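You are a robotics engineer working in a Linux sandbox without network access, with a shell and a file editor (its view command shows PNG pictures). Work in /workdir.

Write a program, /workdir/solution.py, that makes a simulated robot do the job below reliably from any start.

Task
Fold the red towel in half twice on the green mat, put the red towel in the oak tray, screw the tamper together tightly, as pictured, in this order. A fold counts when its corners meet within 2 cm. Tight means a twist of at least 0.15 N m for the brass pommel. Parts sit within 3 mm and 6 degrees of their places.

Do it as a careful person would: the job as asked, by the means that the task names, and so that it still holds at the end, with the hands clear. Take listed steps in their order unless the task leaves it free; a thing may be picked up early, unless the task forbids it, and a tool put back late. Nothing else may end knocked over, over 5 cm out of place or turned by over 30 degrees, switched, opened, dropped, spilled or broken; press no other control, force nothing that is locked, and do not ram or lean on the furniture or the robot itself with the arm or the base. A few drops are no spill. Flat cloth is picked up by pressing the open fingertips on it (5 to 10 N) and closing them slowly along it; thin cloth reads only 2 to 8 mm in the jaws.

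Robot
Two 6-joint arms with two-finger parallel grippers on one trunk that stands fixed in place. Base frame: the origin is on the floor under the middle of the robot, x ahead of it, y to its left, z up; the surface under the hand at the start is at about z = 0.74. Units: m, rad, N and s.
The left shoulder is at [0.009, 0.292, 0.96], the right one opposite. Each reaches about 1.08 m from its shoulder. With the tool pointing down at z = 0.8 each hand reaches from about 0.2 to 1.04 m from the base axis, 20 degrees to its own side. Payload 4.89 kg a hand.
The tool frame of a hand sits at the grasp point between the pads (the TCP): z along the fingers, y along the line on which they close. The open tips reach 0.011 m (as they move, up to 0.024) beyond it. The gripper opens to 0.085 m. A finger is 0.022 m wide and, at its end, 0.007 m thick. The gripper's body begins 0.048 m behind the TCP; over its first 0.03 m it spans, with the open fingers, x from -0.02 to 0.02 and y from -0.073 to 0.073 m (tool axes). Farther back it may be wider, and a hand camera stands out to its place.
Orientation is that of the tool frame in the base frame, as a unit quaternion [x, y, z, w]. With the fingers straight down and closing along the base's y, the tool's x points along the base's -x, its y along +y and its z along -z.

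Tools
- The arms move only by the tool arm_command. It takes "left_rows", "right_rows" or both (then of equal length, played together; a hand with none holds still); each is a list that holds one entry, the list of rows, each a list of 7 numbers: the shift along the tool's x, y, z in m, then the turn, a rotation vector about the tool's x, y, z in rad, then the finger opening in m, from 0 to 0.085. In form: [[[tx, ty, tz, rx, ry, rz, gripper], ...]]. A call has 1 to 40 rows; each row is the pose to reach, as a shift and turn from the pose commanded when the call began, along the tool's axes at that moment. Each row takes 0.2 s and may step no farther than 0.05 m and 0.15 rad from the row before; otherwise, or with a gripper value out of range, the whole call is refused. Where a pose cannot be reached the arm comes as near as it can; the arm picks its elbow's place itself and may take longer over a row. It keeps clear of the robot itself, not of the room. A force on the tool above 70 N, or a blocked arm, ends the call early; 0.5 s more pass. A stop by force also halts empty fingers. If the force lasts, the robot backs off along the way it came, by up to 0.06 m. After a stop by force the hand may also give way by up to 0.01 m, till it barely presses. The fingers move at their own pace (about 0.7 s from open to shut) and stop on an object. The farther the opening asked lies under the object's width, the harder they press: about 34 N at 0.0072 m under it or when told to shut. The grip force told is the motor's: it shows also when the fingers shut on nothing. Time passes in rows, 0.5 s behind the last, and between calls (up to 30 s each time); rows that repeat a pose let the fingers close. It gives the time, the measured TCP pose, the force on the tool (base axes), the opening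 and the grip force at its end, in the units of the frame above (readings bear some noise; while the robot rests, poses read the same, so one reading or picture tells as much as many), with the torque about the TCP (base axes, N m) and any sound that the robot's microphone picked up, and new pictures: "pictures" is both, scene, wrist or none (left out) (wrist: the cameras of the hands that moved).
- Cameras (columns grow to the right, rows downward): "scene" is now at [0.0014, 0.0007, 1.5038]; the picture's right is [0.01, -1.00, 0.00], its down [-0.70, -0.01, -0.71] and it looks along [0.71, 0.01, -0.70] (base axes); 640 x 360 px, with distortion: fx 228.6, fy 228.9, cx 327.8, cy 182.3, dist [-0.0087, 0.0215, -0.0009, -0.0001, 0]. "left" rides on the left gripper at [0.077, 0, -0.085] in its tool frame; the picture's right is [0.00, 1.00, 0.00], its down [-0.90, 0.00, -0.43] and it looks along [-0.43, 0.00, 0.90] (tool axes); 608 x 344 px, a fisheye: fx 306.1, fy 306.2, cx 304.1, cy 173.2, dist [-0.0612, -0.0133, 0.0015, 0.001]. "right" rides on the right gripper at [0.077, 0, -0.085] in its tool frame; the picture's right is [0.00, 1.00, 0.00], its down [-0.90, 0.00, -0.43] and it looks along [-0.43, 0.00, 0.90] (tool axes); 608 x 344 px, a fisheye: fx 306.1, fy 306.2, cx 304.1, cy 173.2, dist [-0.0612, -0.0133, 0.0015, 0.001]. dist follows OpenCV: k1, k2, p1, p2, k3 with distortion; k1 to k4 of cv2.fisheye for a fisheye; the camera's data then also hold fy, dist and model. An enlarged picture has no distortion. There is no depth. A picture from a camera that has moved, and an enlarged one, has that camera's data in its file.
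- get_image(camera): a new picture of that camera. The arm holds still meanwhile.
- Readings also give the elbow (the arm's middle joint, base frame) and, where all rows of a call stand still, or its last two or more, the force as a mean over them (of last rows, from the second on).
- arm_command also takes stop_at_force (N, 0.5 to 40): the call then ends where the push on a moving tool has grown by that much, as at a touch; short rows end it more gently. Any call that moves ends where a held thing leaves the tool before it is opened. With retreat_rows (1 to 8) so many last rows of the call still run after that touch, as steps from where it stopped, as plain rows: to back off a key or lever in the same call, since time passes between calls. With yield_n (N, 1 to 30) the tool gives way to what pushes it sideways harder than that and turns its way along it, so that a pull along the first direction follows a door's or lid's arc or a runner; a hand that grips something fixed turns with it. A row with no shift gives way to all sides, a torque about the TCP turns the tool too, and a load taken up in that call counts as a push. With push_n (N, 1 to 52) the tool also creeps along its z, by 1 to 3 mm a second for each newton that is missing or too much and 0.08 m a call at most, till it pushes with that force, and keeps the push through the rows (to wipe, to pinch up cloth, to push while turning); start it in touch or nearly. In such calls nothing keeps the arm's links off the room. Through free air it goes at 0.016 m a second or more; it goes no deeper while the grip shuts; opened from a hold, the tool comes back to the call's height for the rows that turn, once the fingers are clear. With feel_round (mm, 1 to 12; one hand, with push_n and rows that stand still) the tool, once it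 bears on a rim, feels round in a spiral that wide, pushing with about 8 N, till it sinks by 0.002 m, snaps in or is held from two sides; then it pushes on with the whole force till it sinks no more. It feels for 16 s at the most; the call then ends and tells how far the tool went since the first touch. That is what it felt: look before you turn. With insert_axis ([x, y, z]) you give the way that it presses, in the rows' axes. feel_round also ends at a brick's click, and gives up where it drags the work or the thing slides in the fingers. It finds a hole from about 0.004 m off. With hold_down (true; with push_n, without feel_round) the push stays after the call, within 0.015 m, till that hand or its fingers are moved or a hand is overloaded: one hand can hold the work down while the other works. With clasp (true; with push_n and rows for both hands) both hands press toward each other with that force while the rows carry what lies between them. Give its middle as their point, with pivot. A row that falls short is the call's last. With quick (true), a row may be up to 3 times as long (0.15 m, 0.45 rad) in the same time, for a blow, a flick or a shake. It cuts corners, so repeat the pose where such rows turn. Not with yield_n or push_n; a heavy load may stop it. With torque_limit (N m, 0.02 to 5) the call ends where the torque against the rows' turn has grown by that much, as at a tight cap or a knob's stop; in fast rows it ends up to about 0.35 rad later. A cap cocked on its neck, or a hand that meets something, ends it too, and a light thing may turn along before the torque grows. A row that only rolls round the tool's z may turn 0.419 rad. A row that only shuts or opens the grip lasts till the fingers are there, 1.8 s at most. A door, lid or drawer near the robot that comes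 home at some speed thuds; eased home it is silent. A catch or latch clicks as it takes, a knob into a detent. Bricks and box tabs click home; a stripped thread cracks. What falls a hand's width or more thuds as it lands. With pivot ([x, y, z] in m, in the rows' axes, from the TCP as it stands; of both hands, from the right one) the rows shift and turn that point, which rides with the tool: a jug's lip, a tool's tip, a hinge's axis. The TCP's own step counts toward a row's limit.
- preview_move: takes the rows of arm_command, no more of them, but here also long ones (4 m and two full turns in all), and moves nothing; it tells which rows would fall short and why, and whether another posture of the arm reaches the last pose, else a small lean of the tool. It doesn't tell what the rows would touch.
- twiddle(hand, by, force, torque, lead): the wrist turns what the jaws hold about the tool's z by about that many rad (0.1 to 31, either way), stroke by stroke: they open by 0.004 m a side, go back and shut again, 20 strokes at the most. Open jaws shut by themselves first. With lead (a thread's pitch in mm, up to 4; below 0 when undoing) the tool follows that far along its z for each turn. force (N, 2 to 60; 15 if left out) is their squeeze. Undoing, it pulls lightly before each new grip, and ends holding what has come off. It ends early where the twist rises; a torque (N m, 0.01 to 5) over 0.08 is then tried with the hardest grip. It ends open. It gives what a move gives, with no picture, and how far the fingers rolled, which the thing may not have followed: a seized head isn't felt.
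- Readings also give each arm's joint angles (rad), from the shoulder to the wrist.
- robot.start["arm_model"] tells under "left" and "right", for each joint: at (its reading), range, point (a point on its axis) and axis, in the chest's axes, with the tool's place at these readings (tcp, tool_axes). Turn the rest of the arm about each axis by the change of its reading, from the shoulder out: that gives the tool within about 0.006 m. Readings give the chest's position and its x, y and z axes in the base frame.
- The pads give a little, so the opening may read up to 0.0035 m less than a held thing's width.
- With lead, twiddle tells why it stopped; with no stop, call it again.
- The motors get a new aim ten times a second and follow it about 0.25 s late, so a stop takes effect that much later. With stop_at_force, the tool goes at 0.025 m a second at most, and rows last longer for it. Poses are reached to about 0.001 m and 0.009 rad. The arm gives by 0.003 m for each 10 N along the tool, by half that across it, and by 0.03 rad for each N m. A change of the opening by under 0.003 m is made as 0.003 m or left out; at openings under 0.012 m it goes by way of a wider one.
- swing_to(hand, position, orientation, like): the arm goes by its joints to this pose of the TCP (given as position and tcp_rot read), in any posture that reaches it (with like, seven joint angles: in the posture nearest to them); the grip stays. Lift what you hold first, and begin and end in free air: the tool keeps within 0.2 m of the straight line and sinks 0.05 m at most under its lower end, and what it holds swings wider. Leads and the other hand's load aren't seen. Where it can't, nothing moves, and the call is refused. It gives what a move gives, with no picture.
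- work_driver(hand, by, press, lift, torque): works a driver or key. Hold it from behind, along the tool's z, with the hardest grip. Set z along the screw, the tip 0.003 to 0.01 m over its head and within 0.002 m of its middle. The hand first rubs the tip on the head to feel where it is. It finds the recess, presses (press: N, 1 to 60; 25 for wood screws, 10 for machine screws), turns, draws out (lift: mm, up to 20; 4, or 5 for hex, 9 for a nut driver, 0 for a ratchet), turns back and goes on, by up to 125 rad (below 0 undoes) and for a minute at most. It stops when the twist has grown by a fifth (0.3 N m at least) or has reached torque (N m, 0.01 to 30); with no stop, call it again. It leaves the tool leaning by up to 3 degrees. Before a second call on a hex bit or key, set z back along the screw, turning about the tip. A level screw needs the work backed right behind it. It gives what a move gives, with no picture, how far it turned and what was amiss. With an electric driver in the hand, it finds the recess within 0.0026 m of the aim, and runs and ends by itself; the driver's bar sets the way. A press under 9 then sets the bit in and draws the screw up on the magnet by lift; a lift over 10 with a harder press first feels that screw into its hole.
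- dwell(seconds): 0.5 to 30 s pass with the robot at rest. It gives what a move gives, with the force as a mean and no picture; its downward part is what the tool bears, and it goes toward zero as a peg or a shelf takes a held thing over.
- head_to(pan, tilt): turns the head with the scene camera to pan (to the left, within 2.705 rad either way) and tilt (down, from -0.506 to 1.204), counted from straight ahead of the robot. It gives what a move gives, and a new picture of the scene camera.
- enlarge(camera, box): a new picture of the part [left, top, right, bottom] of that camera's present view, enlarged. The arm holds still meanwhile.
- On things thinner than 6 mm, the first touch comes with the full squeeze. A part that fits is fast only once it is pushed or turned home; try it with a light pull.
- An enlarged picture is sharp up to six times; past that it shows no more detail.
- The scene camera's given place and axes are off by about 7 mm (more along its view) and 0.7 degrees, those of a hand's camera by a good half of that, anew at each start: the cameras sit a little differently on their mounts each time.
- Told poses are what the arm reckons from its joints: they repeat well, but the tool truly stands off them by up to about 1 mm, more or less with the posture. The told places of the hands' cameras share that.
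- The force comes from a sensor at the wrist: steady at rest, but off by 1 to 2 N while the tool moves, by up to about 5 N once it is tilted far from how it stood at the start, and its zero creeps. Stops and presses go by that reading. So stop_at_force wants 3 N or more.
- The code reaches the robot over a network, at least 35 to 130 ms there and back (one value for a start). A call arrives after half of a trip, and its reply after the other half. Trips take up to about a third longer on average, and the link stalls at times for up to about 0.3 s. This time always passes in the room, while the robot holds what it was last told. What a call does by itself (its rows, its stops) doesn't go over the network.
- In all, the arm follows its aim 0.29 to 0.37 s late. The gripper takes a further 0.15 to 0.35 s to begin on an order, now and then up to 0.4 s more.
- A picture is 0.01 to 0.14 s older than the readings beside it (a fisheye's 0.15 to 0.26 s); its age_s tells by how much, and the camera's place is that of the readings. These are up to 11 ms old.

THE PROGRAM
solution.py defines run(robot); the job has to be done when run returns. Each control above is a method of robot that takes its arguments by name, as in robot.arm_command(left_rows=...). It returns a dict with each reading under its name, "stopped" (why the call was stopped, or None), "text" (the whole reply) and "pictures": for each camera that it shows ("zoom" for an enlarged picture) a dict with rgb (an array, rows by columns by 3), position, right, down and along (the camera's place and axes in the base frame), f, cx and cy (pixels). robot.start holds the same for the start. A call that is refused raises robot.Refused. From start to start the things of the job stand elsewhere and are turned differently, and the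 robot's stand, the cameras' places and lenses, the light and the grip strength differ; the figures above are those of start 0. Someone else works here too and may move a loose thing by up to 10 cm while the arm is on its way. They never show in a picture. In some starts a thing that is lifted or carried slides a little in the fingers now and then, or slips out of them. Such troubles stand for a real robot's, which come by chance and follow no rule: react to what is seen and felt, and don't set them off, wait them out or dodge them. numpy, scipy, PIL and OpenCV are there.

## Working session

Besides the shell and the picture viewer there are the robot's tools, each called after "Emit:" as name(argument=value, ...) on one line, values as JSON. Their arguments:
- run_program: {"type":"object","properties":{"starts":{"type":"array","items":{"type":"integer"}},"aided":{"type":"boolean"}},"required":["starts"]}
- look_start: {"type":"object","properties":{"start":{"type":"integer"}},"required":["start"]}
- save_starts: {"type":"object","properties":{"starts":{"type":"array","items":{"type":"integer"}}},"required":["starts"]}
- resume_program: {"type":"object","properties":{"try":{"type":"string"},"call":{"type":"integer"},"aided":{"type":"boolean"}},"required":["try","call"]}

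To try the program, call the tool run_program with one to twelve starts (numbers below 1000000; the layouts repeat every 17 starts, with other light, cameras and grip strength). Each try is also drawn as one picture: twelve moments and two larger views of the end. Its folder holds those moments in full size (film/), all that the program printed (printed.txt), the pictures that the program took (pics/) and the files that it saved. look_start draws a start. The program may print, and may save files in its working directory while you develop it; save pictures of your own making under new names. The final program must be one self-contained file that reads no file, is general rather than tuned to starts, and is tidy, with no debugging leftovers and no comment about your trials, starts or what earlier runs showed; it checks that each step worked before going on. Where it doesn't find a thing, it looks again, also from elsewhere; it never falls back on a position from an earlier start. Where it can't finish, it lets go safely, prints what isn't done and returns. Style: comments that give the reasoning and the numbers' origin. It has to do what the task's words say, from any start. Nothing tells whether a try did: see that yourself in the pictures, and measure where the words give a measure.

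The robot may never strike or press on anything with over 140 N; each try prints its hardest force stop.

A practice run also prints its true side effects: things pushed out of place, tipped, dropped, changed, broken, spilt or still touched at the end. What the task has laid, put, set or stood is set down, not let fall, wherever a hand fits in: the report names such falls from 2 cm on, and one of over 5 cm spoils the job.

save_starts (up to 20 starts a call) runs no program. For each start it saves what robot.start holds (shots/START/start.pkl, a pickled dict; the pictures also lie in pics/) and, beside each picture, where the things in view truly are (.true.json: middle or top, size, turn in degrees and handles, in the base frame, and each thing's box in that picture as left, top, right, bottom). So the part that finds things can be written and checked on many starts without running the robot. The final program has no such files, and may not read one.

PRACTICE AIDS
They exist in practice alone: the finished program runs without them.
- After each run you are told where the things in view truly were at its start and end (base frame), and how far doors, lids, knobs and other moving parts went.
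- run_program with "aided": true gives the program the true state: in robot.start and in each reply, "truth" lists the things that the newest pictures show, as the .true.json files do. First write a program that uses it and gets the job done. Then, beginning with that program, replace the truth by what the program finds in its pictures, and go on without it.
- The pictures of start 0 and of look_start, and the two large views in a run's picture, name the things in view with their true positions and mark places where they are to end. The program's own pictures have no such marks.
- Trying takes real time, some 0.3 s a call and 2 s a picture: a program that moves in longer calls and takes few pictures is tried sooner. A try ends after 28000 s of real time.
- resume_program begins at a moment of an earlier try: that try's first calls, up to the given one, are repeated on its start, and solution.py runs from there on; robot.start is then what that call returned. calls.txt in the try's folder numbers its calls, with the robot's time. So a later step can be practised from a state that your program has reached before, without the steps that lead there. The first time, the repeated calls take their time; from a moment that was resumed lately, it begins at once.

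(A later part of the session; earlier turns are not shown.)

```bash
cd /workdir/dev; cat a_head.py dbg.py b_motion.py c_cam.py
```

```text
import copy
import itertools

import cv2
import numpy as np
from scipy import ndimage, optimize
from scipy.spatial.transform import Rotation as Rot

HANDS = ("left", "right")
SIDE = {"left": 1.0, "right": -1.0}          # sign of y on each hand's own side
OTHER = {"left": "right", "right": "left"}
UP = np.array([0.0, 0.0, 1.0])


class Trouble(Exception):
    """A step cannot be finished; the text says why."""


class Mishap(Trouble):
    """An attempt went wrong in a way that a fresh attempt can mend."""


def unit(v):
    v = np.asarray(v, float)
    return v / (np.linalg.norm(v) + 1e-12)


def wrap(angle, period=2 * np.pi):
    return (angle + period / 2) % period - period / 2


def heading(v):
    return float(np.arctan2(v[1], v[0]))


def bearing(angle):
    return np.array([np.cos(angle), np.sin(angle)])


def at(xy, z):
    return np.array([xy[0], xy[1], z], float)


def down(yaw=0.0, nod=0.0):
    """Fingers down. At yaw 0 they close along the base's y and the camera is on the robot's
    side. nod swings the fingers away from the camera about their closing line, so both
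    fingertips stay equally high."""
    return Rot.from_rotvec([0, 0, yaw]) * Rot.from_quat([0, 1, 0, 0]) * Rot.from_rotvec([0, -nod, 0])


import time as _time, pickle as _pickle
_T0=_time.time()
def LOG(*a):
    with open('log.txt','a') as f:
        f.write(' '.join(str(np.round(x,3).tolist()) if isinstance(x,(np.ndarray,float,np.floating)) else str(x) for x in a)+'\n')
_N=[0]
def SAVE(name,im):
    _N[0]+=1
    cv2.imwrite(f'd{_N[0]:03d}_{name}.jpg',im[...,::-1] if im.ndim==3 else im,[cv2.IMWRITE_JPEG_QUALITY,90])
_TRUTH={}
def TRUE(reply,name):
    for t in reply.get('truth',[]): _TRUTH[t['name']]=t
    return _TRUTH.get(name)
def TW(a,tag):
    t=TRUE(a.reply,'red towel'); C=t and np.array(t['own_corners'])
    d=[] if not t else np.round([1000*np.linalg.norm(C[i]-C[j]) for i,j in ((0,3),(1,2),(0,1),(2,3),(0,2),(1,3))]).astype(int).tolist()
    LOG(f"[{a.reply['clock']:.0f}s]",tag,*( (str(np.round(C*1000).astype(int).tolist()).replace(' ',''),t['lies_open'],str(d).replace(' ','')) if t else ()),'w',*[float(round(a.width(h)*1000,1)) for h in HANDS], 'STOP '+str(a.reply['stopped'])[:100] if a.reply['stopped'] else '')
    if 'short' in a.reply['text'] or 'out of reach' in a.reply['text']: LOG('    TEXT',[l[:200] for l in a.reply['text'].split('\n') if 'short' in l or 'reach' in l])
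    return C
def KEEP(cell,top):
    C=TW(cell.arms,'look'); SAVE('top',top.rgb)
    cv2.imwrite(f'k{_N[0]:03d}.png',top.rgb[...,::-1])
    with open(f'k{_N[0]:03d}.txt','w') as f: f.write(repr(dict(C=None if C is None else C.tolist(),mat=[cell.mat.centre.tolist(),cell.mat.half.tolist(),float(cell.mat.yaw)])))
    top.n=_N[0]
def AID(cell,tips):
    C=np.array(_TRUTH['red towel']['own_corners'])
    for t in tips: t.corner=float(np.linalg.norm(C[:,:2]-t.xy,axis=1).min()<0.012)
def MARK(top,tips,pinches):
    im=top.rgb.copy(); P=lambda xy: tuple(int(round(v)) for v in top.plan.to_cell(xy))
    cv2.drawContours(im,cv2.findContours(top.mask.astype(np.uint8),0,1)[0],-1,(255,255,0),1)
    for t in tips: cv2.circle(im,P(t.xy),int(3+5*max(t.corner,0)),(0,255,255),1)
    for p in pinches:
        d=bearing(p.yaw+np.pi/2)*p.gap/2; cv2.line(im,P(p.xy-d),P(p.xy+d),(0,0,255),2)
    if 'red towel' in _TRUTH:
        for i,c in enumerate(_TRUTH['red towel']['own_corners']): cv2.putText(im,str(i),tuple(np.array(P(np.array(c)))+[-4,4]),0,0.45,(0,0,0),1)
    cv2.imwrite(f'd{top.n:03d}_top.jpg',im[...,::-1])
# ---------------------------------------------------------------------------- motion

class ArmModel:
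    """Kinematics from robot.start["arm_model"], to pick poses that the arm can reach."""

    def __init__(self, model, chest):
        self.used = [i for i, a in enumerate(model["axis"]) if np.linalg.norm(a) > 0.5]
        self.home = np.array(model["at"])[self.used]
        self.limits = np.array(model["range"])[self.used]
        self.points = np.array(model["point"])[self.used] + chest
        self.axes = np.array([unit(model["axis"][i]) for i in self.used])
        self.tcp = np.array(model["tcp"]) + chest
        self.tool = Rot.from_matrix(np.array(model["tool_axes"]).T).as_matrix()

    def forward(self, q):
        turn, shift, points, axes = np.eye(3), np.zeros(3), [], []
        for own, point, axis in zip(Rot.from_rotvec(self.axes * (q - self.home)[:, None]).as_matrix(),
                                    self.points, self.axes):
            points.append(turn @ point + shift)
            axes.append(turn @ axis)
            shift = shift + turn @ (point - own @ point)
            turn = turn @ own
        return turn @ self.tcp + shift, turn @ self.tool, np.array(points), np.array(axes)

    def reaches(self, position, rot, bend=0.3):
        """True if the pose is reached in the start's posture with the elbow bent by `bend`."""
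        q, goal = self.home.copy(), rot.as_matrix()
        for _ in range(30):
            tcp, tool, points, axes = self.forward(q)
            error = np.r_[position - tcp, 0.3 * Rot.from_matrix(goal @ tool.T).as_rotvec()]
            if np.linalg.norm(error) < 5e-4:
                return q[2] > bend and abs(q[4]) > 0.35 and abs(q[5]) < self.limits[5, 1] - 0.1
            jac = np.vstack([np.cross(axes, tcp - points).T, 0.3 * axes.T])
            step = np.linalg.solve(jac.T @ jac + 1e-4 * np.eye(6), jac.T @ error)
            q = np.clip(q + step * min(1.0, 0.5 / np.abs(step).max()), *self.limits.T)
        return False


class Arms:
    """Moves both hands to poses in the base frame and keeps track of what was commanded."""

    def __init__(self, robot):
        self.robot, self.reply = robot, robot.start
        chest = np.array(self.reply["chest position"])
        self.model = {h: ArmModel(self.reply["arm_model"][h], chest) for h in HANDS}
        self.pos = {h: self.measured(h)[0] for h in HANDS}
        self.rot = {h: self.measured(h)[1] for h in HANDS}
        self.gap = {h: min(0.085, self.width(h)) for h in HANDS}

    def measured(self, hand):
        return np.array(self.reply[hand + "_position"]), Rot.from_quat(self.reply[hand + "_tcp_rot"])

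    def width(self, hand):
        return self.reply[hand + "_width"]

    def force(self, hand):
        return np.array(self.reply.get(hand + "_mean force", self.reply[hand + "_wrist_force"]))

    def take_reply(self, reply):
        """After a stop or a press the commanded pose is no longer the last row: where the
        reading differs by more than the arm's accuracy (1 mm, 0.009 rad), go by the reading."""
        self.reply = reply
        for hand in HANDS:
            pos, rot = self.measured(hand)
            if np.linalg.norm(pos - self.pos[hand]) > 0.0015:
                self.pos[hand] = pos
            if (rot.inv() * self.rot[hand]).magnitude() > 0.012:
                self.rot[hand] = rot
        return reply

    def rows(self, paths):
        return {h + "_rows": [[np.r_[self.rot[h].inv().apply(p - self.pos[h]), (self.rot[h].inv() * r).as_rotvec(), g].tolist()
                               for p, r, g in path]] for h, path in paths.items()}

    def play(self, paths, **options):
        """paths: for each hand equally many (position, rotation, opening), one a row."""
        for first in range(0, len(next(iter(paths.values()))), 40):
            part = {h: path[first:first + 40] for h, path in paths.items()}
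            reply = self.robot.arm_command(**self.rows(part), **options)
            for hand, path in part.items():
                self.pos[hand], self.rot[hand], self.gap[hand] = path[-1]
            if self.take_reply(reply)["stopped"]:
                break
        return self.reply

    def paths(self, waypoints, step=0.045):
        """Straight lines through waypoints, each {hand: (position, rotation, opening)}; None
        keeps a value. The hands arrive together. Rows may step 0.05 m and 0.15 rad at most."""
        hands = {h for w in waypoints for h in w}
        now = {h: (self.pos[h], self.rot[h], self.gap[h]) for h in hands}
        paths = {h: [] for h in hands}
        for waypoint in waypoints:
            goal = {h: tuple(old if new is None else new for new, old in
                             zip(waypoint.get(h, (None,) * 3), now[h])) for h in hands}
            shift = {h: np.asarray(goal[h][0], float) - now[h][0] for h in hands}
            turn = {h: (now[h][1].inv() * goal[h][1]).as_rotvec() for h in hands}
            count = max(1, *(int(np.ceil(max(np.linalg.norm(shift[h]) / step, np.linalg.norm(turn[h]) / 0.145)))
                             for h in hands))
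            for h in hands:
                paths[h] += [(now[h][0] + shift[h] * k, now[h][1] * Rot.from_rotvec(turn[h] * k), goal[h][2])
                             for k in np.arange(1, count + 1) / count]
                now[h] = paths[h][-1]
        return paths

    def follow(self, *waypoints, step=0.045, settle=0, **options):
        return self.play({h: p + p[-1:] * settle for h, p in self.paths(waypoints, step).items()}, **options)

    def free(self, *waypoints):
        """Asks the robot whether it can go this way without meeting itself or falling short."""
        paths = {h: p[::-1][::1 + len(p) // 41][::-1] for h, p in self.paths(waypoints).items()}
        text = self.robot.preview_move(**self.rows(paths))["text"]
        if "fall short" in text: LOG('   preview:', text[:150])
        return "fall short" not in text

    def arrive(self, goal, **options):
        """Takes the hands to their poses together, or one after the other if they would meet."""
        singly = [{h: pose} for h, pose in goal.items()]
        for way in ([goal], singly, singly[::-1]):
            if self.free(*way):
                return self.follow(*way, **options)
        return None

    def go(self, hand, position=None, rot=None, gap=None, **options):
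        return self.follow({hand: (position, rot, gap)}, **options)

    def leaning(self, hand, position, yaw=0.0, least=0.0):
        """The most upright rotation that reaches there: leaning the fingers away from the
        shoulder brings the wrist nearer to it."""
        away = unit(np.asarray(position)[:2] - self.model[hand].points[0][:2])
        for lean in np.arange(least, 1.5, 0.08):
            rot = Rot.from_rotvec(lean * np.array([away[1], -away[0], 0])) * down(yaw)
            if self.model[hand].reaches(position, rot, 0.4):
                break
        return rot

    def pose(self, hand, position, yaw=0.0, gap=None):
        position = np.asarray(position, float)
        return position, self.leaning(hand, position, yaw), gap


# ---------------------------------------------------------------------------- cameras

class View:
    """A picture with its camera: maps between base-frame points and pixels."""

    def __init__(self, picture):
        self.rgb = picture["rgb"]
        self.origin = np.array(picture["position"], float)
        self.axes = np.array([picture["right"], picture["down"], picture["along"]], float)
        self.focal = np.array([picture["f"], picture.get("fy", picture["f"])])
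        self.centre = np.array([picture["cx"], picture["cy"]])
        self.dist = np.array(picture.get("dist", np.zeros(5)), float)
        self.fisheye = picture.get("model") == "fisheye"

    def remounted(self, tool, error):
        """The same picture from a camera shifted and turned by `error`, given in the tool's axes."""
        view = copy.copy(self)
        view.origin = self.origin + tool.apply(error[:3])
        view.axes = Rot.from_rotvec(tool.apply(error[3:])).apply(self.axes)
        return view

    def pixels(self, points):
        x, y, z = np.moveaxis((np.asarray(points, float) - self.origin) @ self.axes.T, -1, 0)
        k = self.dist
        if self.fisheye:
            r = np.hypot(x, y) + 1e-12
            t = np.arctan2(r, z)
            s = t * (1 + k[0] * t ** 2 + k[1] * t ** 4 + k[2] * t ** 6 + k[3] * t ** 8) / r
            u, v = x * s, y * s
        else:
            x, y = x / np.maximum(z, 1e-3), y / np.maximum(z, 1e-3)
            r2 = x * x + y * y
            s = 1 + k[0] * r2 + k[1] * r2 ** 2 + k[4] * r2 ** 3
            u = x * s + 2 * k[2] * x * y + k[3] * (r2 + 2 * x * x)
            v = y * s + k[2] * (r2 + 2 * y * y) + 2 * k[3] * x * y
        return np.stack([u, v], -1) * self.focal + self.centre

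    def rays(self, pixels):
        flat = ((np.asarray(pixels, float).reshape(-1, 1, 2) - self.centre) / self.focal)
        undo = cv2.fisheye.undistortPoints if self.fisheye else cv2.undistortPoints
        flat = undo(flat, np.eye(3), self.dist).reshape(-1, 2)
        rays = np.c_[flat, np.ones(len(flat))] @ self.axes
        return (rays / np.linalg.norm(rays, axis=1)[:, None]).reshape(np.shape(pixels)[:-1] + (3,))

    def on_level(self, pixels, z):
        rays = self.rays(pixels)
        return self.origin + rays * ((z - self.origin[2]) / rays[..., 2:])

    def sample(self, points, image=None):
        uv = self.pixels(points).astype(np.float32)
        return cv2.remap(self.rgb if image is None else image, uv[..., 0], uv[..., 1], cv2.INTER_LINEAR)


class Plan:
    """A grid on a level plane, as seen from above: rows run toward the robot, columns to its right."""

    def __init__(self, centre, half, z, res=0.001):
        self.corner, self.res, self.z = np.asarray(centre[:2]) + half, res, z
        rows, cols = np.meshgrid(*(np.arange(int(2 * h / res) + 1) for h in half), indexing="ij")
        self.xy = self.corner - np.stack([rows, cols], -1) * res
        self.points = np.concatenate([self.xy, np.full(rows.shape + (1,), z)], -1)

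    def to_xy(self, col_row):
        return self.corner - np.asarray(col_row, float)[..., ::-1] * self.res

    def to_cell(self, xy):
        return ((self.corner - np.asarray(xy)[..., :2]) / self.res)[..., ::-1]
```

```bash
cd /workdir/dev; cat d_cell.py e_look.py f_cloth.py
```

```text
# ---------------------------------------------------------------------------- the work place

TABLE = 0.74            # height of the table, from the task
MAT = TABLE + 0.002     # the mat is a thin sheet on it


def chroma(rgb, blur=0.7):
    """ln(R/G) and ln(B/G): they depend little on shade, and a colour cast only shifts them."""
    logs = np.log(cv2.GaussianBlur(rgb.astype(np.float32), (0, 0), blur) + 3)
    return logs[..., 0] - logs[..., 1], logs[..., 2] - logs[..., 1]


def is_green(rgb):
    """The mat's green exceeds its red and blue by 14 % or more; white things stay under 5 %."""
    return np.maximum(*chroma(rgb, 1.0)) < -0.07


def disk(radius):
    return cv2.getStructuringElement(cv2.MORPH_ELLIPSE, (2 * radius + 1,) * 2)


def morph(mask, operation, radius):
    return cv2.morphologyEx(mask.astype(np.uint8), operation, disk(radius)) > 0


def largest(mask):
    labels, count = ndimage.label(mask)
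    return labels == 1 + np.bincount(labels.ravel())[1:].argmax() if count else mask


class Rectangle:
    """A level rectangle; `half` holds its half sides along `yaw` (within 45 degrees of x) and across."""

    def __init__(self, centre, half, yaw):
        self.centre, self.half, self.yaw = np.array(centre, float), np.array(half, float), yaw
        self.axes = np.array([bearing(yaw), bearing(yaw + np.pi / 2)])

    @classmethod
    def around(cls, points):
        centre, size, degrees = cv2.minAreaRect(np.asarray(points, np.float32) * 1000)
        yaw = wrap(np.radians(degrees), np.pi / 2)
        swapped = round((np.radians(degrees) - yaw) / (np.pi / 2)) % 2
        return cls(np.array(centre) / 1000, np.array(size[::-1] if swapped else size) / 2000, yaw)

    def point(self, along, across):
        return self.centre + np.stack(np.broadcast_arrays(along, across), -1) @ self.axes

    def local(self, xy):
        return (np.asarray(xy)[..., :2] - self.centre) @ self.axes.T

    def depth(self, xy):
        """How far inside the rim these points are."""
        return (self.half - np.abs(self.local(xy))).min(-1)


class Cell:
    """The robot at its table: knows the mat, and where the hand cameras truly sit."""

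    def __init__(self, robot):
        self.robot, self.arms = robot, Arms(robot)
        self.mount = {h: np.zeros(6) for h in HANDS}
        self.mat = self.front = None

    def view(self, hand, picture=None):
        picture = picture or self.robot.get_image(camera=hand)["pictures"][hand]
        return View(picture).remounted(self.arms.measured(hand)[1], self.mount[hand])

    def spot_mat(self):
        """Roughly, with the head; if need be with the hands drawn aside and the head turned."""
        plan = Plan([0.8, 0.0], np.array([0.5, 0.8]), MAT, 0.004)
        picture = self.robot.start["pictures"]["scene"]
        for pan in (0.0, 0.4, -0.4, None):
            green = largest(morph(is_green(View(picture).sample(plan.points)), cv2.MORPH_OPEN, 2))
            if green.sum() * plan.res ** 2 > 0.04:      # at least half a towel's area
                return Rectangle.around(plan.xy[green])
            if pan is None:
                raise Trouble("the green mat is not to be seen")
            self.arms.follow({h: self.arms.pose(h, [0.5, SIDE[h] * 0.45, TABLE + 0.3]) for h in HANDS})
            picture = self.robot.head_to(pan=pan, tilt=0.78)["pictures"]["scene"]

    def survey(self):
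        """The hand cameras are some 4 mm and 0.4 degrees off their told mounts. The mat's rim
        must come out the same from every pose, which gives both the mounts and the mat."""
        arms, mat, shots = self.arms, self.spot_mat(), []
        for along, across, height, yaw in ((0.03, 0.17, 0.25, 3.0), (-0.04, 0.15, 0.22, 1.5), (-0.05, 0.17, 0.30, 0)):
            reply = arms.follow({h: arms.pose(h, at(mat.point(along, SIDE[h] * across), MAT + height),
                                              -SIDE[h] * yaw, 0.085) for h in HANDS}, settle=2, pictures="wrist")
            shots += [(h, View(reply["pictures"][h]), arms.measured(h)[1]) for h in HANDS]
        self.mat, self.mount = fit_mat_and_mounts(mat, shots)
        self.front = table_front(self.mat, [view.remounted(tool, self.mount[h]) for h, view, tool in shots[-2:]])
        LOG('mat', self.mat.centre, self.mat.half * 2, self.mat.yaw, 'front', self.front, 'true', TRUE(self.robot.start, 'green mat'))
        LOG('mount', *[self.mount[h] * 1000 for h in HANDS])


def rim_pixels(view, mat, reach):
    """Pixels on the mat's rim, sought within `reach` of where `mat` has it, with the rim's side."""
    steps, found = np.arange(-reach, reach, 0.0005), []
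    for axis in (0, 1):
        for sign in (-1, 1):
            normal = sign * mat.axes[axis]
            starts = mat.centre + normal * mat.half[axis] + np.outer(
                np.linspace(-0.93, 0.93, 40) * mat.half[1 - axis], mat.axes[1 - axis])
            points = np.concatenate([starts[:, None] + steps[:, None] * normal,
                                     np.full((40, len(steps), 1), MAT)], -1)
            for line, rgb in zip(points, view.sample(points)):
                green = is_green(rgb[None])[0]
                rise = ndimage.gaussian_filter1d(rgb[:, 0].astype(float), 2, order=1)
                k = 12 + rise[12:-12].argmax()
                # Green inside and a far brighter, neutral table outside: not the towel or a finger.
                if green[k - 12:k - 8].all() and rgb[k + 10].min() > 1.25 * rgb[k - 10].max():
                    weight = np.maximum(rise[k - 6:k + 7] - 0.3 * rise[k], 0) + 1e-9
                    found.append(np.r_[view.pixels(np.average(line[k - 6:k + 7], 0, weight)), axis, sign])
    return np.array(found).reshape(-1, 4)


def fit_mat_and_mounts(mat, shots):
    spread = np.tile([0.004] * 3 + [0.007] * 3, 2)
    x = np.r_[np.zeros(12), mat.centre, mat.half, mat.yaw]

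    def unpack(x):
        return Rectangle(x[12:14], x[14:16], x[16]), dict(zip(HANDS, x[:12].reshape(2, 6)))

    def misfit(x, rims):
        mat, mount = unpack(x)
        errors = [x[:12] / spread]
        for (hand, view, tool), rim in zip(shots, rims):
            if len(rim):
                local = mat.local(view.remounted(tool, mount[hand]).on_level(rim[:, :2], MAT))
                axis = rim[:, 2].astype(int)
                errors.append((local[np.arange(len(rim)), axis] * rim[:, 3] - mat.half[axis]) / 0.001)
        return np.concatenate(errors)

    for reach in (0.05, 0.012):
        mat, mount = unpack(x)
        rims = [rim_pixels(view.remounted(tool, mount[hand]), mat, reach) for hand, view, tool in shots]
        if sum(map(len, rims)) < 100:
            raise Trouble("the hand cameras do not show the mat's rim")
        x = optimize.least_squares(misfit, x, args=(rims,), loss="soft_l1", x_scale=0.001).x
    LOG('rim', [len(r) for r in rims], np.percentile(np.abs(misfit(x, rims)[12:]), [50, 90, 99]))
    return unpack(x)


def table_front(mat, views):
    """The table's front edge, in the mat's `along`: where the white before the mat ends."""
    along = -mat.half[0] - np.arange(0.008, 0.15, 0.001)
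    xy = mat.point(along[:, None], np.linspace(-1.2, 1.2, 25) * mat.half[1])
    points = np.concatenate([xy, np.full(xy.shape[:2] + (1,), TABLE)], -1)
    white = np.max([view.sample(points).min(-1) for view in views], 0)
    return along[np.percentile(np.argmax(white < 0.6 * np.median(white[0]), 0), 75).astype(int)]


# ---------------------------------------------------------------------------- seeing the towel

LONG, SHORT = 0.357, 0.247      # the towel's sides, measured on the mat
PLAID = 0.040                   # from stripe to stripe


def red_cloth(rgb, mat_tint, blur=0.7):
    """Against the mat's colour the towel's red adds about 1.0 to ln(R/G) and its cream stripes 0.3.
    Oak, brass and the floor are reddish too, but far poorer in blue."""
    red, blue = np.array(chroma(rgb, blur)) - np.reshape(mat_tint, (2, 1, 1))
    return (red > 0.7) & (blue > -0.15), red > 0.2


def mat_tint(rgb):
    green = is_green(rgb)
    return [np.median(c[green]) for c in chroma(rgb)]


class Top:
    """The towel as one picture shows it, redrawn from straight above at 1 mm a cell."""

    def __init__(self, view, mat, z=MAT + 0.002):
        self.plan = plan = Plan(mat.centre, mat.half + [0.08, 0.14], z)
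        self.rgb = view.sample(plan.points)
        inside = mat.depth(plan.xy) > 0.003
        self.red, other = red_cloth(self.rgb, mat_tint(self.rgb))
        self.red = morph(self.red, cv2.MORPH_OPEN, 1)
        body = largest(morph(self.red, cv2.MORPH_CLOSE, 9))         # bridges the 8 mm stripes
        hems = other & inside & morph(body, cv2.MORPH_DILATE, 12)   # stripes along the outline
        self.mask = ndimage.binary_fill_holes(largest(morph(hems | (body & (self.red | other | ~inside)), cv2.MORPH_OPEN, 2)))
        self.area = self.mask.sum() * plan.res ** 2
        self.cream = np.clip(1 - (chroma(self.rgb)[0] - mat_tint(self.rgb)[0] - 0.3) / 0.7, 0, 1)

    def cells(self, image, xy):
        col_row = self.plan.to_cell(xy)
        return ndimage.map_coordinates(image.astype(np.float32), [col_row[..., 1], col_row[..., 0]], order=1)

    def outline(self):
        """Points 1 mm apart, counterclockwise."""
        contours = cv2.findContours(self.mask.astype(np.uint8), cv2.RETR_EXTERNAL, cv2.CHAIN_APPROX_NONE)[0]
        xy = ndimage.gaussian_filter1d(self.plan.to_xy(contours[0][:, 0]), 1.5, axis=0, mode="wrap")
        arc = np.r_[0, np.cumsum(np.linalg.norm(np.diff(xy, axis=0), axis=1))]
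        return np.stack([np.interp(np.arange(0, arc[-1], 0.001), arc, c) for c in xy.T], -1)

    def tips(self):
        """Where the outline turns outward by 40 degrees or more within 15 mm either way."""
        xy = self.outline()
        ahead, behind = np.roll(xy, -15, 0) - xy, np.roll(xy, 15, 0) - xy
        turn = wrap(np.arctan2(*ahead.T[::-1]) - np.arctan2(*-behind.T[::-1]))
        peaks = np.flatnonzero((turn == ndimage.maximum_filter1d(turn, 31, mode="wrap")) & (turn > 0.7))
        return [squared(Tip(xy[k], unit(unit(ahead[k]) + unit(behind[k])), np.pi - turn[k]), np.roll(xy, -k, 0))
                for k in peaks]

    def tip_near(self, xy):
        """The outline's corner within 3 cm of this place, or None."""
        tips = [tip.xy for tip in self.tips() if np.linalg.norm(tip.xy - xy) < 0.03]
        return min(tips, key=lambda seen: np.linalg.norm(seen - xy), default=None)

    def weave(self):
        """The stripes' direction at each cell as exp(4i * angle), times their contrast."""
        smooth = cv2.GaussianBlur(self.cream, (0, 0), 1.5)
        slope = -cv2.Sobel(smooth, cv2.CV_32F, 0, 1) - 1j * cv2.Sobel(smooth, cv2.CV_32F, 1, 0)
        return slope ** 4 / (np.abs(slope) ** 2 + 1e-9) * morph(self.mask, cv2.MORPH_ERODE, 4)

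    def stripes(self, corner, hems):
        """The two families of stripes in the 8 cm square inside a corner whose hems run along `hems`:
        each one's normal, and how far along it from the corner a stripe lies."""
        steps = np.arange(0.006, 0.087, 0.002)
        offsets = np.stack(np.meshgrid(steps, steps, indexing="ij"), -1) @ hems
        weight = np.outer(*[np.hanning(len(steps))] * 2) * self.cells(self.mask, corner + offsets) + 1e-9
        cream = self.cells(self.cream, corner + offsets)
        cream = (cream - np.average(cream, weights=weight)) * weight / weight.sum()
        normals, places = [], []
        for hem in hems:
            tried = bearing(heading(hem) + np.arange(-0.4, 0.41, 0.01)).T
            waves = np.tensordot(cream, np.exp(2j * np.pi * (offsets @ tried.T) / PLAID))
            best = np.abs(waves).argmax()
            normals.append(tried[best])
            places.append(np.angle(waves[best]) * PLAID / (2 * np.pi))
        return np.array(normals), np.array(places)

    def corner_by_plaid(self, corner, hems, insets):
        """Where the uppermost layer has its corner, if that is within half a plaid of the guess. The
        stripes show it on top of other cloth too; `insets` are their distances from the two hems."""
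        for _ in range(2):
            normals, places = self.stripes(corner, hems)
            corner = corner + np.linalg.solve(normals, wrap(places - insets, PLAID))
        return corner

    def runs_along(self, weave, p, q):
        """1 if a band of cloth beside the line pq has its stripes along and across that line."""
        along = unit(q - p)
        line = p + np.arange(0, np.linalg.norm(q - p), 0.002)[:, None, None] * along
        scores = []
        for side in (-1, 1):
            band = line + side * np.arange(0.006, 0.045, 0.002)[:, None] * [-along[1], along[0]]
            fit = (weave * np.exp(-4j * heading(along))).real
            scores.append(self.cells(fit, band).sum() / (self.cells(np.abs(weave), band).sum() + 1e-6)
                          * self.cells(self.mask, band).mean())
        return max(scores)


class Tip:
    def __init__(self, xy, inward, angle=np.pi / 2):
        self.xy, self.inward, self.angle, self.corner = xy, inward, angle, 0.0


def squared(tip, outline):
    """A corner that curls up looks blunt. If the outline runs off it in two straight hems at about
    a right angle, the corner belongs where they meet."""
    hems = [outline[15:50], outline[-15:-50:-1]]
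    ways = [unit(hem[-12:].mean(0) - hem[:12].mean(0)) for hem in hems]
    if abs(ways[0] @ ways[1]) < 0.5:
        meet = hems[0].mean(0) + ways[0] * np.linalg.solve(np.c_[ways[0], -ways[1]], hems[1].mean(0) - hems[0].mean(0))[0]
        if np.linalg.norm(meet - tip.xy) < 0.015:
            return Tip(meet, unit(ways[0] + ways[1]), np.arccos(ways[0] @ ways[1]))
    return tip


def look_down(cell, along=-0.045, hand="left"):
    """From 0.33 m the camera sees the whole mat short of the fingertips; the other hand stands aside."""
    arms, mat, other = cell.arms, cell.mat, OTHER[hand]
    arms.arrive({hand: arms.pose(hand, at(mat.point(along, SIDE[hand] * 0.02), MAT + 0.33), 0, 0.085),
                 other: arms.pose(other, at(mat.point(-0.06, SIDE[other] * 0.29), MAT + 0.22), 0, 0.04)}, settle=1)
    top = Top(cell.view(hand), mat)
    KEEP(cell, top)
    return top


# ---------------------------------------------------------------------------- handling cloth

TIP = 0.024     # the shut fingertips lie this far beyond the TCP


def fingertips(arms, hand):
    return arms.pos[hand] + arms.rot[hand].apply([0, 0, TIP])


def span(arms):
    return np.linalg.norm(fingertips(arms, "left") - fingertips(arms, "right"))


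def tip_pose(arms, hand, point, yaw, gap=None, lean=0.0):
    """The pose that puts the fingertips at this point."""
    rot = arms.leaning(hand, np.asarray(point) + TIP * UP, yaw, lean)
    return point - rot.apply([0, 0, TIP]), rot, gap


def finger_reach(gap):
    """How far the tips lie beyond the TCP: 0.011 m open, 0.024 m shut, on an arc in between."""
    return TIP - 0.013 * (gap / 0.085) ** 2.3


class Pinch:
    """How a hand takes an edge of cloth: one finger `depth` inside it and one just beyond it,
    closing along `inward`, with the camera turned toward `away` as far as that allows."""

    def __init__(self, arms, hand, tip, away, depth):
        self.hand, self.edge, self.depth, self.cost, self.pins = hand, tip.xy, depth, np.inf, 1
        choices = []
        for skew, flip, nod in itertools.product(np.arange(-1.2, 1.21, 0.2), (0, np.pi), np.arange(0, 0.7, 0.07)):
            yaw = -SIDE[hand] * 0.8 + wrap(heading(tip.inward) + np.pi / 2 + skew + flip + SIDE[hand] * 0.8)
            if abs(yaw + SIDE[hand] * 0.8) < 2.5:
                choices.append((2 * abs(skew) + 2 * nod + 0.3 * (1 + bearing(yaw) @ away) ** 2, yaw, nod, skew))
        for cost, self.yaw, self.nod, skew in sorted(choices):
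            self.inward = bearing(heading(tip.inward) + skew)
            if all(arms.model[hand].reaches(*self.pose(lift)[:2], bend) for lift, bend in ((0, 0.3), (0.09, 0.15))):
                self.cost = cost
                break

    def pose(self, lift=0.0):
        """A nodding finger, 0.022 m wide, touches with one edge; that edge goes to the spot."""
        rot, gap = down(self.yaw, self.nod), self.depth + 0.008
        spot = at(self.edge + self.inward * (self.depth - gap / 2), MAT + 0.002 + lift)
        return spot - rot.apply([min(0.009, 0.05 * self.nod), 0, finger_reach(gap)]), rot, gap


class Ridge(Pinch):
    """Both fingers on the cloth, shutting evenly on a ridge that rises at the tip."""

    def __init__(self, *args):
        super().__init__(*args)
        self.pins = 0

    def pose(self, lift=0.0):
        rot, gap = down(self.yaw, self.nod), self.depth
        return at(self.edge, MAT + 0.002 + lift) - rot.apply([min(0.009, 0.05 * self.nod), 0, finger_reach(gap)]), rot, gap


def holds(arms, hand, least=0.0006):
    """One layer reads 1.5 mm in the jaws, a hem that is barely caught 1 mm, empty jaws under 0.4 mm."""
    return arms.width(hand) > least


def gather(arms, pinches):
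    """Presses the open tips on with 7 N and shuts them slowly. The hand moves along as they shut, so
    that the inner finger pins the cloth and the outer one gathers the edge against it."""
    arms.follow({p.hand: p.pose(0.002) for p in pinches}, settle=1)
    TW(arms, 'down')
    paths = {}
    for p in pinches:
        gap = arms.gap[p.hand]
        steps = np.linspace(gap, 0.014, 5)[1:]
        asked = np.r_[[gap] * 4, steps, 0, 0, 0]
        reached = np.r_[[gap] * 5, steps, 0.007, 0.003]     # the fingers lag by a row
        paths[p.hand] = [(arms.pos[p.hand] + at(p.pins * p.inward * (gap - r) / 2, 0), arms.rot[p.hand], g)
                         for g, r in zip(asked, reached)]
    arms.play(paths, push_n=7)
    TW(arms, 'shut')
    arms.follow({p.hand: (arms.pos[p.hand] + 0.015 * UP, None, 0) for p in pinches}, settle=1)
    TW(arms, 'up')


def pinch(cell, pinches):
    """Looks again from above each spot, since the towel may have been moved. The camera stands beside
    the closing line, so a raised edge gives no parallax along it."""
    arms = cell.arms
    reply = arms.arrive({p.hand: p.pose(0.09) for p in pinches}, settle=2, pictures="wrist")
    if not reply:
        return False
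    for p in pinches:
        top = Top(cell.view(p.hand, reply["pictures"][p.hand]), cell.mat)
        seen = top.tip_near(p.edge)
        LOG('  refine', p.hand, p.edge, seen, 'yaw', p.yaw, 'nod', p.nod); SAVE('hover', top.rgb)
        if seen is None:
            return False
        p.edge = seen
    return catch(arms, pinches)


def catch(arms, pinches):
    """A miss, or a hem barely caught, is tried again a little deeper."""
    empty = list(pinches)
    for _ in range(4):
        gather(arms, empty)
        empty = [p for p in empty if not holds(arms, p.hand, 0.00135)]
        if not empty:
            return True
        for p in empty:
            p.depth += 0.004
        arms.follow({p.hand: p.pose(0.025) for p in empty}, settle=2)
    let_go(arms, [p.hand for p in pinches])
    return False


def carry(arms, *waypoints, **options):
    """Moves hands that hold cloth, and checks that they still do."""
    reply = arms.follow(*waypoints, **options)
    if reply["stopped"] or not all(holds(arms, h) for h in waypoints[0]):
        TW(arms, 'SLIP')
        raise Mishap("the towel slipped out of the fingers")
    return reply


def let_go(arms, hands):
    arms.follow({h: (None, None, 0.025) for h in hands}, settle=1)
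    arms.follow({h: (arms.pos[h] + 0.07 * UP, None, None) for h in hands})


def abreast(cell, along, half, height, across=0.012):
    """Both hands side by side over the mat, jaws in the plane of the cloth, cameras outward."""
    return {h: tip_pose(cell.arms, h, at(cell.mat.point(along, across + SIDE[h] * half), MAT + height),
                        cell.mat.yaw - SIDE[h] * np.pi / 2) for h in HANDS}


def hanging_length(cell, picture):
    """How far the towel hangs below the fingertips, by the head's picture."""
    arms = cell.arms
    left, right = (fingertips(arms, h) for h in HANDS)
    drop = np.arange(0, 0.45, 0.003)
    points = (left + right) / 2 + np.arange(-0.25, 0.25, 0.003)[:, None] * unit(right - left) - drop[:, None, None] * UP
    view = View(picture)
    sheet = view.sample(points)
    red = red_cloth(sheet, mat_tint(View(cell.robot.start["pictures"]["scene"]).rgb))[0]
    red = largest(morph(red, cv2.MORPH_CLOSE, 4))
    SAVE('sheet', np.hstack([sheet, sheet * red[..., None]]))
    return drop[red.any(1)].max() if red.any() else 0.0


def spread_between(cell, pinches):
    """Lifts the towel by two points, draws it taut, and drags it over the table's front edge
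    onto the mat: whatever hangs is pulled out straight and lands with its corners trailing."""
    arms, mat = cell.arms, cell.mat
    ends = {p.hand: p for p in pinches}
    middle, line = (ends["left"].xy + ends["right"].xy) / 2, ends["left"].xy - ends["right"].xy
    half, angle, goal = np.linalg.norm(line) / 2 - 0.003, wrap(heading(line) - mat.yaw - np.pi / 2), mat.point(-0.06, 0.012)
    path = []
    for k, height in ((0.1, 0.12), (0.4, 0.24), (0.7, 0.32), (1.0, 0.36)):
        way = bearing(mat.yaw + np.pi / 2 + (1 - k) * angle)
        path.append({h: tip_pose(arms, h, at(middle + k * (goal - middle) + SIDE[h] * half * way, MAT + height),
                                 p.yaw + k * (mat.yaw - SIDE[h] * np.pi / 2 - p.yaw)) for h, p in ends.items()})
    arms.follow(*path, settle=1)
    TW(arms, 'lifted')
    reply = arms.follow({h: (arms.pos[h] + at(SIDE[h] * (0.225 - half) * mat.axes[1], 0), None, None) for h in HANDS},
                        step=0.005, stop_at_force=3, pictures="scene")
    TW(arms, 'taut')
    span = np.linalg.norm(fingertips(arms, "left") - fingertips(arms, "right"))
    if not reply["stopped"]:
        lay_from_one(cell, max(HANDS, key=arms.width))
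        return None
    length = hanging_length(cell, reply["pictures"]["scene"])
    LOG('span', span, 'length', length)
    SAVE('hang', cell.robot.enlarge(camera='scene', box=[240, 40, 420, 220])['pictures']['zoom']['rgb'])
    half = min(span / 2 - 0.002, mat.half[1] - 0.022)
    end = min(-mat.half[0] + 0.025 + length, mat.half[0] - 0.025)
    extra = max(length - 0.26, 0)
    path = [abreast(cell, cell.front - 0.04, half, min(length + 0.05, 0.36)), abreast(cell, cell.front - 0.04, half, 0.14),
            abreast(cell, cell.front + 0.05, half, 0.05)]
    if extra:
        path += [abreast(cell, end, half, 0.05 + 1.5 * extra), abreast(cell, end - 0.04, half, 0.03)]
    else:
        path += [abreast(cell, end - 0.06, half, 0.02)]
    arms.follow(*path, abreast(cell, end, half, 0.01), step=0.04)
    TW(arms, 'laid')
    let_go(arms, HANDS)
    return span


def lay_from_one(cell, hand):
    """Drags the towel across the mat from one hand, so that its lowest corner trails."""
    arms, mat, side, other = cell.arms, cell.mat, SIDE[hand], OTHER[hand]
    LOG('one hand', hand)
    arms.follow({hand: tip_pose(arms, hand, at(mat.point(-0.03, -side * 0.12), MAT + 0.44), 0),
                 other: arms.pose(other, at(mat.point(-0.06, -side * 0.42), MAT + 0.3), 0)}, settle=3)
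    arms.follow(*[{hand: tip_pose(arms, hand, at(mat.point(-0.03, side * across), MAT + height), 0)}
                  for across, height in ((-0.06, 0.36), (0.15, 0.12), (0.13, 0.04), (0.15, 0.015))], step=0.035)
    let_go(arms, [hand])


def flat_corners(top):
    """The towel's rectangle if it lies open and smooth, else None."""
    box = Rectangle.around(top.outline())
    LOG('box', box.half * 2, box.yaw, 'area', top.area / (LONG * SHORT), 'fill', top.area / (4 * box.half.prod()))
    return box if top.area > 0.93 * LONG * SHORT and top.area > 0.92 * 4 * box.half.prod() else None


def choose_pair(cell, top, random):
    tips, weave, ranked = top.tips(), top.weave(), []
    AID(cell, tips)
    for a, b in itertools.combinations(tips, 2):
        apart = np.linalg.norm(a.xy - b.xy)
        if apart > 0.15:
            hem = top.runs_along(weave, a.xy, b.xy)
            score = a.corner + b.corner + 2 * min(apart, LONG) / LONG + 2 * np.clip(hem / 0.5, 0, 1) ** 2 * np.clip((apart - 0.25) / 0.06, 0, 1)
            ranked.append((score + random.uniform(0, 0.2), a, b, hem))
    for score, a, b, hem in sorted(ranked, key=lambda r: -r[0]):
        choices = []
        for left, right in ((a, b), (b, a)):
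            way = unit(left.xy - right.xy)
            if way[1] > -0.3:
                pinches = [Pinch(cell.arms, h, tip, SIDE[h] * way, *((0.008, 0.035) if tip.corner > 0.5 else (0.016, 0.05)))
                           for h, tip in zip(HANDS, (left, right))]
                choices.append((sum(p.cost for p in pinches) - way[1], pinches))
        cost, pinches = min(choices, key=lambda c: c[0])
        if np.isfinite(cost):
            LOG('pair', a.xy, b.xy, a.corner, b.corner, 'hem', hem, 'score', score, 'cost', cost, [round(p.yaw, 2) for p in pinches])
            MARK(top, tips, pinches)
            return pinches
    return None


def spread(cell, random):
    for _ in range(5):
        top = look_down(cell)
        box = flat_corners(top)
        if box:
            return top, box
        pinches = choose_pair(cell, top, random)
        if pinches:
            pinch(cell, pinches)
            spread_between(cell, pinches)
        else:
            tip = max(top.tips(), key=lambda t: t.corner - t.angle)
            hand = "left" if tip.xy[1] > 0 else "right"
            pinch(cell, [Pinch(cell.arms, hand, tip, np.array([-1, 0]), 0.016, 0.05)])
            lay_from_one(cell, hand)
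    raise Trouble("the towel does not lie open")


def iron(arms, pinches):
    """Lays curled corners flat: the inner finger pins the cloth, and the outer one, tilted 3 mm clear
    of it, sweeps outward over the corner as the jaws open."""
    def pose(p, gap, lift):
        rot = Rot.from_rotvec(0.003 / (gap + 0.007) * np.array([-p.inward[1], p.inward[0], 0])) * down(p.yaw, p.nod)
        spot = at(p.edge + p.inward * (0.045 - gap / 2), MAT + 0.003 + lift)
        return spot - rot.apply([min(0.009, 0.05 * p.nod), 0, finger_reach(gap)]), rot, gap

    asked = np.r_[[0.013] * 4, np.arange(0.019, 0.056, 0.006), 0.055, 0.055]
    if arms.arrive({p.hand: pose(p, asked[0], 0.05) for p in pinches}):
        arms.follow({p.hand: pose(p, asked[0], 0.002) for p in pinches}, settle=1)
        arms.play({p.hand: [pose(p, reached, 0.002)[:2] + (gap,) for gap, reached in zip(asked, np.r_[asked[0], asked])]
                   for p in pinches}, push_n=5)
        arms.follow({p.hand: (arms.pos[p.hand] + 0.04 * UP, None, None) for p in pinches})
        TW(arms, 'ironed')
```

```bash
cd /workdir/dev; cat g_fold.py x_common.txt exp12.txt z_run.py
```

```text
# ---------------------------------------------------------------------------- folding
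#
# A pinch from above takes one layer only. So the first fold ends with the two left corners standing
# out over the table's edge, where a hand can take both by their faces for the second fold.

OVERHANG = 0.02    # enough for a bite of 2 cm, too little to hang down
SKEW = 0.18         # the towel lies turned by this much, which keeps the rest of it on the mat
NEAR, FAR = -1, 1


class Sheet:
    """The towel's four-cornered silhouette. Corners are keyed by (NEAR or FAR, hand), and lie where
    straight lines through the outline, 3 to 9 cm from the corner, meet."""

    def __init__(self, top):
        outline = top.outline()
        self.top, self.box, self.corners, self.blunt = top, Rectangle.around(outline), {}, {}
        for key in itertools.product((NEAR, FAR), HANDS):
            signs = np.array([key[0], SIDE[key[1]]])
            inside, lines = self.box.half - self.box.local(outline) * signs, []
            for axis in (0, 1):
                hem = inside[(np.abs(inside[:, 1 - axis] - 0.06) < 0.03) & (inside[:, axis] < 0.04)]
                lines.append(np.polyfit(hem[:, 1 - axis], hem[:, axis], 1) if len(hem) > 20 else np.zeros(2))
            meet = np.linalg.solve([[1, -lines[0][0]], [-lines[1][0], 1]], [lines[0][1], lines[1][1]])
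            self.corners[key] = self.box.point(*((self.box.half - meet) * signs))
            self.blunt[key] = np.linalg.norm(outline - self.corners[key], axis=1).min()
        LOG('  sheet', self.box.half * 2, self.box.yaw, *[x for k in self.corners for x in (self.corners[k], int(self.blunt[k] * 1000))])

    def hems(self, end, hand):
        """From that corner along the short hem and along the long one."""
        return self.box.axes * [[-end], [-SIDE[hand]]]

    def pinches(self, arms, end, depth):
        return [Pinch(arms, h, Tip(self.corners[end, h], unit(self.hems(end, h).sum(0))), SIDE[h] * self.box.axes[1], depth)
                for h in HANDS]

    def insets(self):
        """For each corner of the open towel, how far its hems are from their first stripes: 1 or 8 mm
        for a long hem, 14 or 23 mm for a short one. A hem's two ends are averaged."""
        usual = np.array([0.004, 0.019])
        seen = {key: usual + wrap(self.top.stripes(xy, self.hems(*key))[1] - usual, PLAID) for key, xy in self.corners.items()}
        return {(end, h): np.clip([np.mean([seen[end, o][0] for o in HANDS]), np.mean([seen[o, h][1] for o in (NEAR, FAR)])],
                                  usual - 0.005, usual + 0.005) for end, h in seen}


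def on_lower_tip(point, rot, gap):
    """The pose that puts the tip of the lower finger, on its inner face, at this point."""
    return point - rot.apply([0, -np.sign(rot.apply([0, 1, 0])[2]) * gap / 2, finger_reach(gap)]), rot, gap


def pitched(yaw, pitch, roll):
    """Fingers pointing toward `yaw` and `pitch` below level. At a roll of +-90 degrees they are one above
    the other, with the camera to their right or left."""
    return Rot.from_rotvec(yaw * UP) * Rot.from_rotvec([0, pitch - np.pi / 2, 0]) * down(roll)


def flattest(arms, poses):
    """The least pitch at which the wrists can take these poses."""
    for pitch in np.arange(0.45, 1.0, 0.05):
        if all(arms.model[h].reaches(*pose[:2]) for both in poses(pitch) for h, pose in both.items()):
            break
    return pitch


def slide(cell, moves):
    """Presses shut fingertips on the cloth and draws its uppermost layer along: {hand: (spot, shift)}."""
    arms = cell.arms

    def hands(k, height):
        """The cloth stays behind the fingertip by 3 mm and a tenth of the way."""
        return {h: tip_pose(arms, h, at(spot + k * (1.1 * shift + min(0.003, np.linalg.norm(shift)) * unit(shift)), MAT + height),
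                            cell.mat.yaw - SIDE[h] * np.pi / 2, 0) for h, (spot, shift) in moves.items()}

    arms.arrive(hands(0, 0.05))
    arms.follow(hands(0, 0.005), settle=1)
    paths = arms.paths([hands(1, 0.005)], 0.008)
    arms.play({h: [hands(0, 0.005)[h]] * 4 + path + path[-1:] for h, path in paths.items()}, push_n=5)
    TW(arms, 'slid')
    arms.follow({h: (arms.pos[h] + 0.05 * UP, None, None) for h in moves})


def spot_inside(cell, corner, hems, shift):
    """A place to press on near this corner that stays on the table while it is shifted."""
    spot = corner + np.array([0.04, 0.033]) @ hems
    return spot + hems[0] * max(0, cell.front + 0.012 - cell.mat.local([spot, spot + 1.1 * shift])[:, 0].min())


def smooth_corners(cell, sheet):
    """A corner that has been pinched stays curled, which would spoil the fold by up to 2 cm."""
    curled = [[p for p in sheet.pinches(cell.arms, end, 0.04) if sheet.blunt[end, p.hand] > 0.002 or end == FAR] for end in (NEAR, FAR)]
    for pinches in filter(None, curled):
        iron(cell.arms, pinches)
    return Sheet(look_down(cell, -0.07)) if any(curled) else sheet


def fold_lengthwise(cell, sheet):
    """Lifts the towel by the middles of its short hems, so that its halves hang together, and lays them
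    on the mat. Then draws them over the table's edge until the hems just stand out over it."""
    arms, mat, axes = cell.arms, cell.mat, sheet.box.axes
    ridges = [Ridge(arms, h, Tip((sheet.corners[NEAR, h] + sheet.corners[FAR, h]) / 2 - SIDE[h] * 0.009 * axes[1], axes[0]),
                    SIDE[h] * axes[1], 0.04) for h in HANDS]
    if not (arms.arrive({p.hand: p.pose(0.06) for p in ridges}) and catch(arms, ridges)):
        raise Mishap("the towel's hems were not caught")
    half = span(arms) / 2
    carry(arms, {h: (arms.pos[h] + 0.06 * UP, None, None) for h in HANDS}, abreast(cell, -0.11, half, 0.15), step=0.03)
    arms.follow(abreast(cell, -0.11, half + 0.008, 0.15), step=0.004, stop_at_force=3)
    half, end = span(arms) / 2 - 0.001, cell.front - OVERHANG + 0.105
    TW(arms, 'taut')
    carry(arms, *[abreast(cell, along, half, height) for along, height in ((-0.1, 0.1), (-0.03, 0.035), (0.0, 0.008))], step=0.025, settle=3)
    TW(arms, 'on mat')
    carry(arms, *[abreast(cell, along, half, height) for along, height in (
        (-0.04, 0.09), (-0.11, 0.14), (cell.front - 0.035, 0.14), (cell.front - 0.035, 0.07), (cell.front + 0.02, 0.045),
        (end - 0.025, 0.02), (end, 0.008))], step=0.025, settle=1)
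    TW(arms, 'laid')
    let_go(arms, HANDS)


def jaws_at_edge(cell, across, back=0.0, height=0.0, pitch=0.5, roll=-np.pi / 2, gap=0.0):
    """The pose with the lower fingertip 6 mm before the table's edge, pointing at it."""
    mat = cell.mat
    return on_lower_tip(at(mat.point(cell.front - 0.006 - back, across), MAT + height), pitched(mat.yaw, pitch, roll), gap)


def clamp(cell, hand, across):
    """Takes the overhanging hems by their faces: the lower finger goes in beneath them,
    rises along the table's edge to scoop up what droops, and the upper one shuts down on it."""
    arms = cell.arms

    def jaws(back, height, pitch, gap):
        return {hand: jaws_at_edge(cell, across, back, height, pitch, gap=gap)}

    low = flattest(arms, lambda pitch: [jaws(0.05, -0.035, pitch, 0.07), jaws(0, 0, pitch, 0)])
    LOG('  pitch', low)
    arms.arrive(jaws(0.06, 0.05, low + 0.2, 0.07))
    arms.follow(jaws(0.055, -0.035, low, 0.07), jaws(0, -0.035, low, 0.07), jaws(0, -0.004, low, 0.07), step=0.025)
    arms.follow(jaws(0, 0, low, 0), step=0.009, settle=2)
    TW(arms, 'clamped')
    return low


def fold_across(cell, strip, bite=0.022, second=False):
    """Takes the two right corners by their faces and turns them over onto the left ones."""
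    arms, mat = cell.arms, cell.mat
    start, end = (mat.local(strip.corners[NEAR, h])[1] - SIDE[h] * bite for h in ("right", "left"))
    pitch = clamp(cell, "right", start)
    far = Pinch(arms, "left", Tip(strip.corners[FAR, "right"] - 0.012 * strip.box.axes[0], strip.box.axes[1]), strip.box.axes[0], 0.034)
    if second and not (arms.arrive({"left": far.pose(0.06)}) and catch(arms, [far])):
        raise Mishap("the far corner was not caught")
    held, rot = fingertips(arms, "left"), arms.rot["left"]
    goal = strip.corners[FAR, "left"] - 0.012 * strip.box.axes[0] - 0.012 * strip.box.axes[1]

    def hands(k, height, turned, back=0.0, gap=0.0):
        poses = {"right": jaws_at_edge(cell, start + k * (end - start), back, height, pitch, (turned - 0.5) * np.pi, gap)}
        if second:
            poses["left"] = (at(held[:2] + k * (goal - held[:2]), MAT + height + 0.004 + back) - rot.apply([0, 0, TIP]), rot, gap)
        return poses

    path = [hands(*row) for row in ((0.04, 0.05, 0.15), (0.25, 0.11, 0.35), (0.5, 0.125, 0.55), (0.75, 0.09, 0.8), (0.95, 0.035, 1), (1, 0.008, 1))]
    LOG('  free', arms.free(*path))
    carry(arms, *path, step=0.025, settle=1)
    TW(arms, 'over')
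    arms.follow(hands(1, 0.008, 1, 0, 0.022), step=0.005, settle=2)
    TW(arms, 'open')
    arms.follow(hands(1, 0.008, 1, 0.04, 0.022), step=0.01)
    arms.follow(hands(1, 0.08, 1, 0.06, 0.022))
    TW(arms, 'free')
import os
def claim():
    for i in range(1000):
        try:
            os.mkdir(f'/workdir/dev/claims/{i}'); return i
        except FileExistsError: pass
        except Exception as e:
            LOG('claim failed',e); return 0
def resumed(robot,run):
    cell=Cell(robot); cell.mat=Rectangle(run[0],[0.15,0.215],run[1]); cell.front=-0.176
    cell.mount={'left':np.array(run[2])/1000,'right':np.array(run[3])/1000}
    return cell
R7_3=([0.746,-0.096],-0.002,[-5.555, -2.473, 0.869, 0.195, 1.807, -1.929],[3.814, 2.517, -5.103, -3.939, -2.375, 1.584])
def zoom(cell,p,tag):
    c=View(cell.robot.get_image(camera='scene')['pictures']['scene']).pixels(p)
    SAVE(tag,cell.robot.enlarge(camera='scene',box=[int(c[0]-40),int(c[1]-25),int(c[0]+40),int(c[1]+25)])['pictures']['zoom']['rgb'])
def pat(cell,hand,xy,push=5):
    arms=cell.arms; p,R,_=tip_pose(arms,hand,at(xy,MAT+0.004),0)
    arms.follow({hand:(p+0.04*UP,R,0)},{hand:(p,R,0)},settle=1)
    arms.play({hand:[(p,R,0)]*4},push_n=push); TW(arms,'pat')
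    arms.go(hand,p+0.04*UP,settle=3); TW(arms,'patted')
def from_log(robot,run):
    import re
    L=open(f'/workdir/runs/{run}/log.txt').read(); f=lambda key:[float(x) for x in re.findall(r'-?\d+\.?\d*(?:e-?\d+)?',re.search('^'+key+r' (.*?)( true.*)?$',L,re.M).group(1))]
    m,k=f('mat'),f('mount')
    return resumed(robot,(m[:2],m[4],k[:6],k[6:]))
def run(robot):
    cell=resumed(robot,R7_3); arms=cell.arms
    sheet=smooth_corners(cell,Sheet(look_down(cell,-0.08)))
    fold_lengthwise(cell,sheet)
    strip=Sheet(look_down(cell,-0.1))
    fold_across(cell,strip)
    packet=Sheet(look_down(cell,-0.1))
    zoom(cell,at(packet.box.centre,MAT),'z')


def run(robot):
    cell = Cell(robot)
    TW(cell.arms, 'start')
    cell.survey()
    try:
        top, box = spread(cell, np.random.default_rng(0))
        fold_lengthwise(cell, top, box)
        top = look_down(cell)
        fold_across(cell, top, Rectangle.around(top.outline()))
        top = look_down(cell)
        t = TRUE(robot.start, 'towel tray')
        carry_to_tray(cell, top, Rectangle.around(top.outline()), Rectangle(t['top'][:2], [0.108, 0.08], wrap(np.radians(t['yaw']), np.pi / 2)))
    except Trouble as trouble:
        print(trouble)
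```

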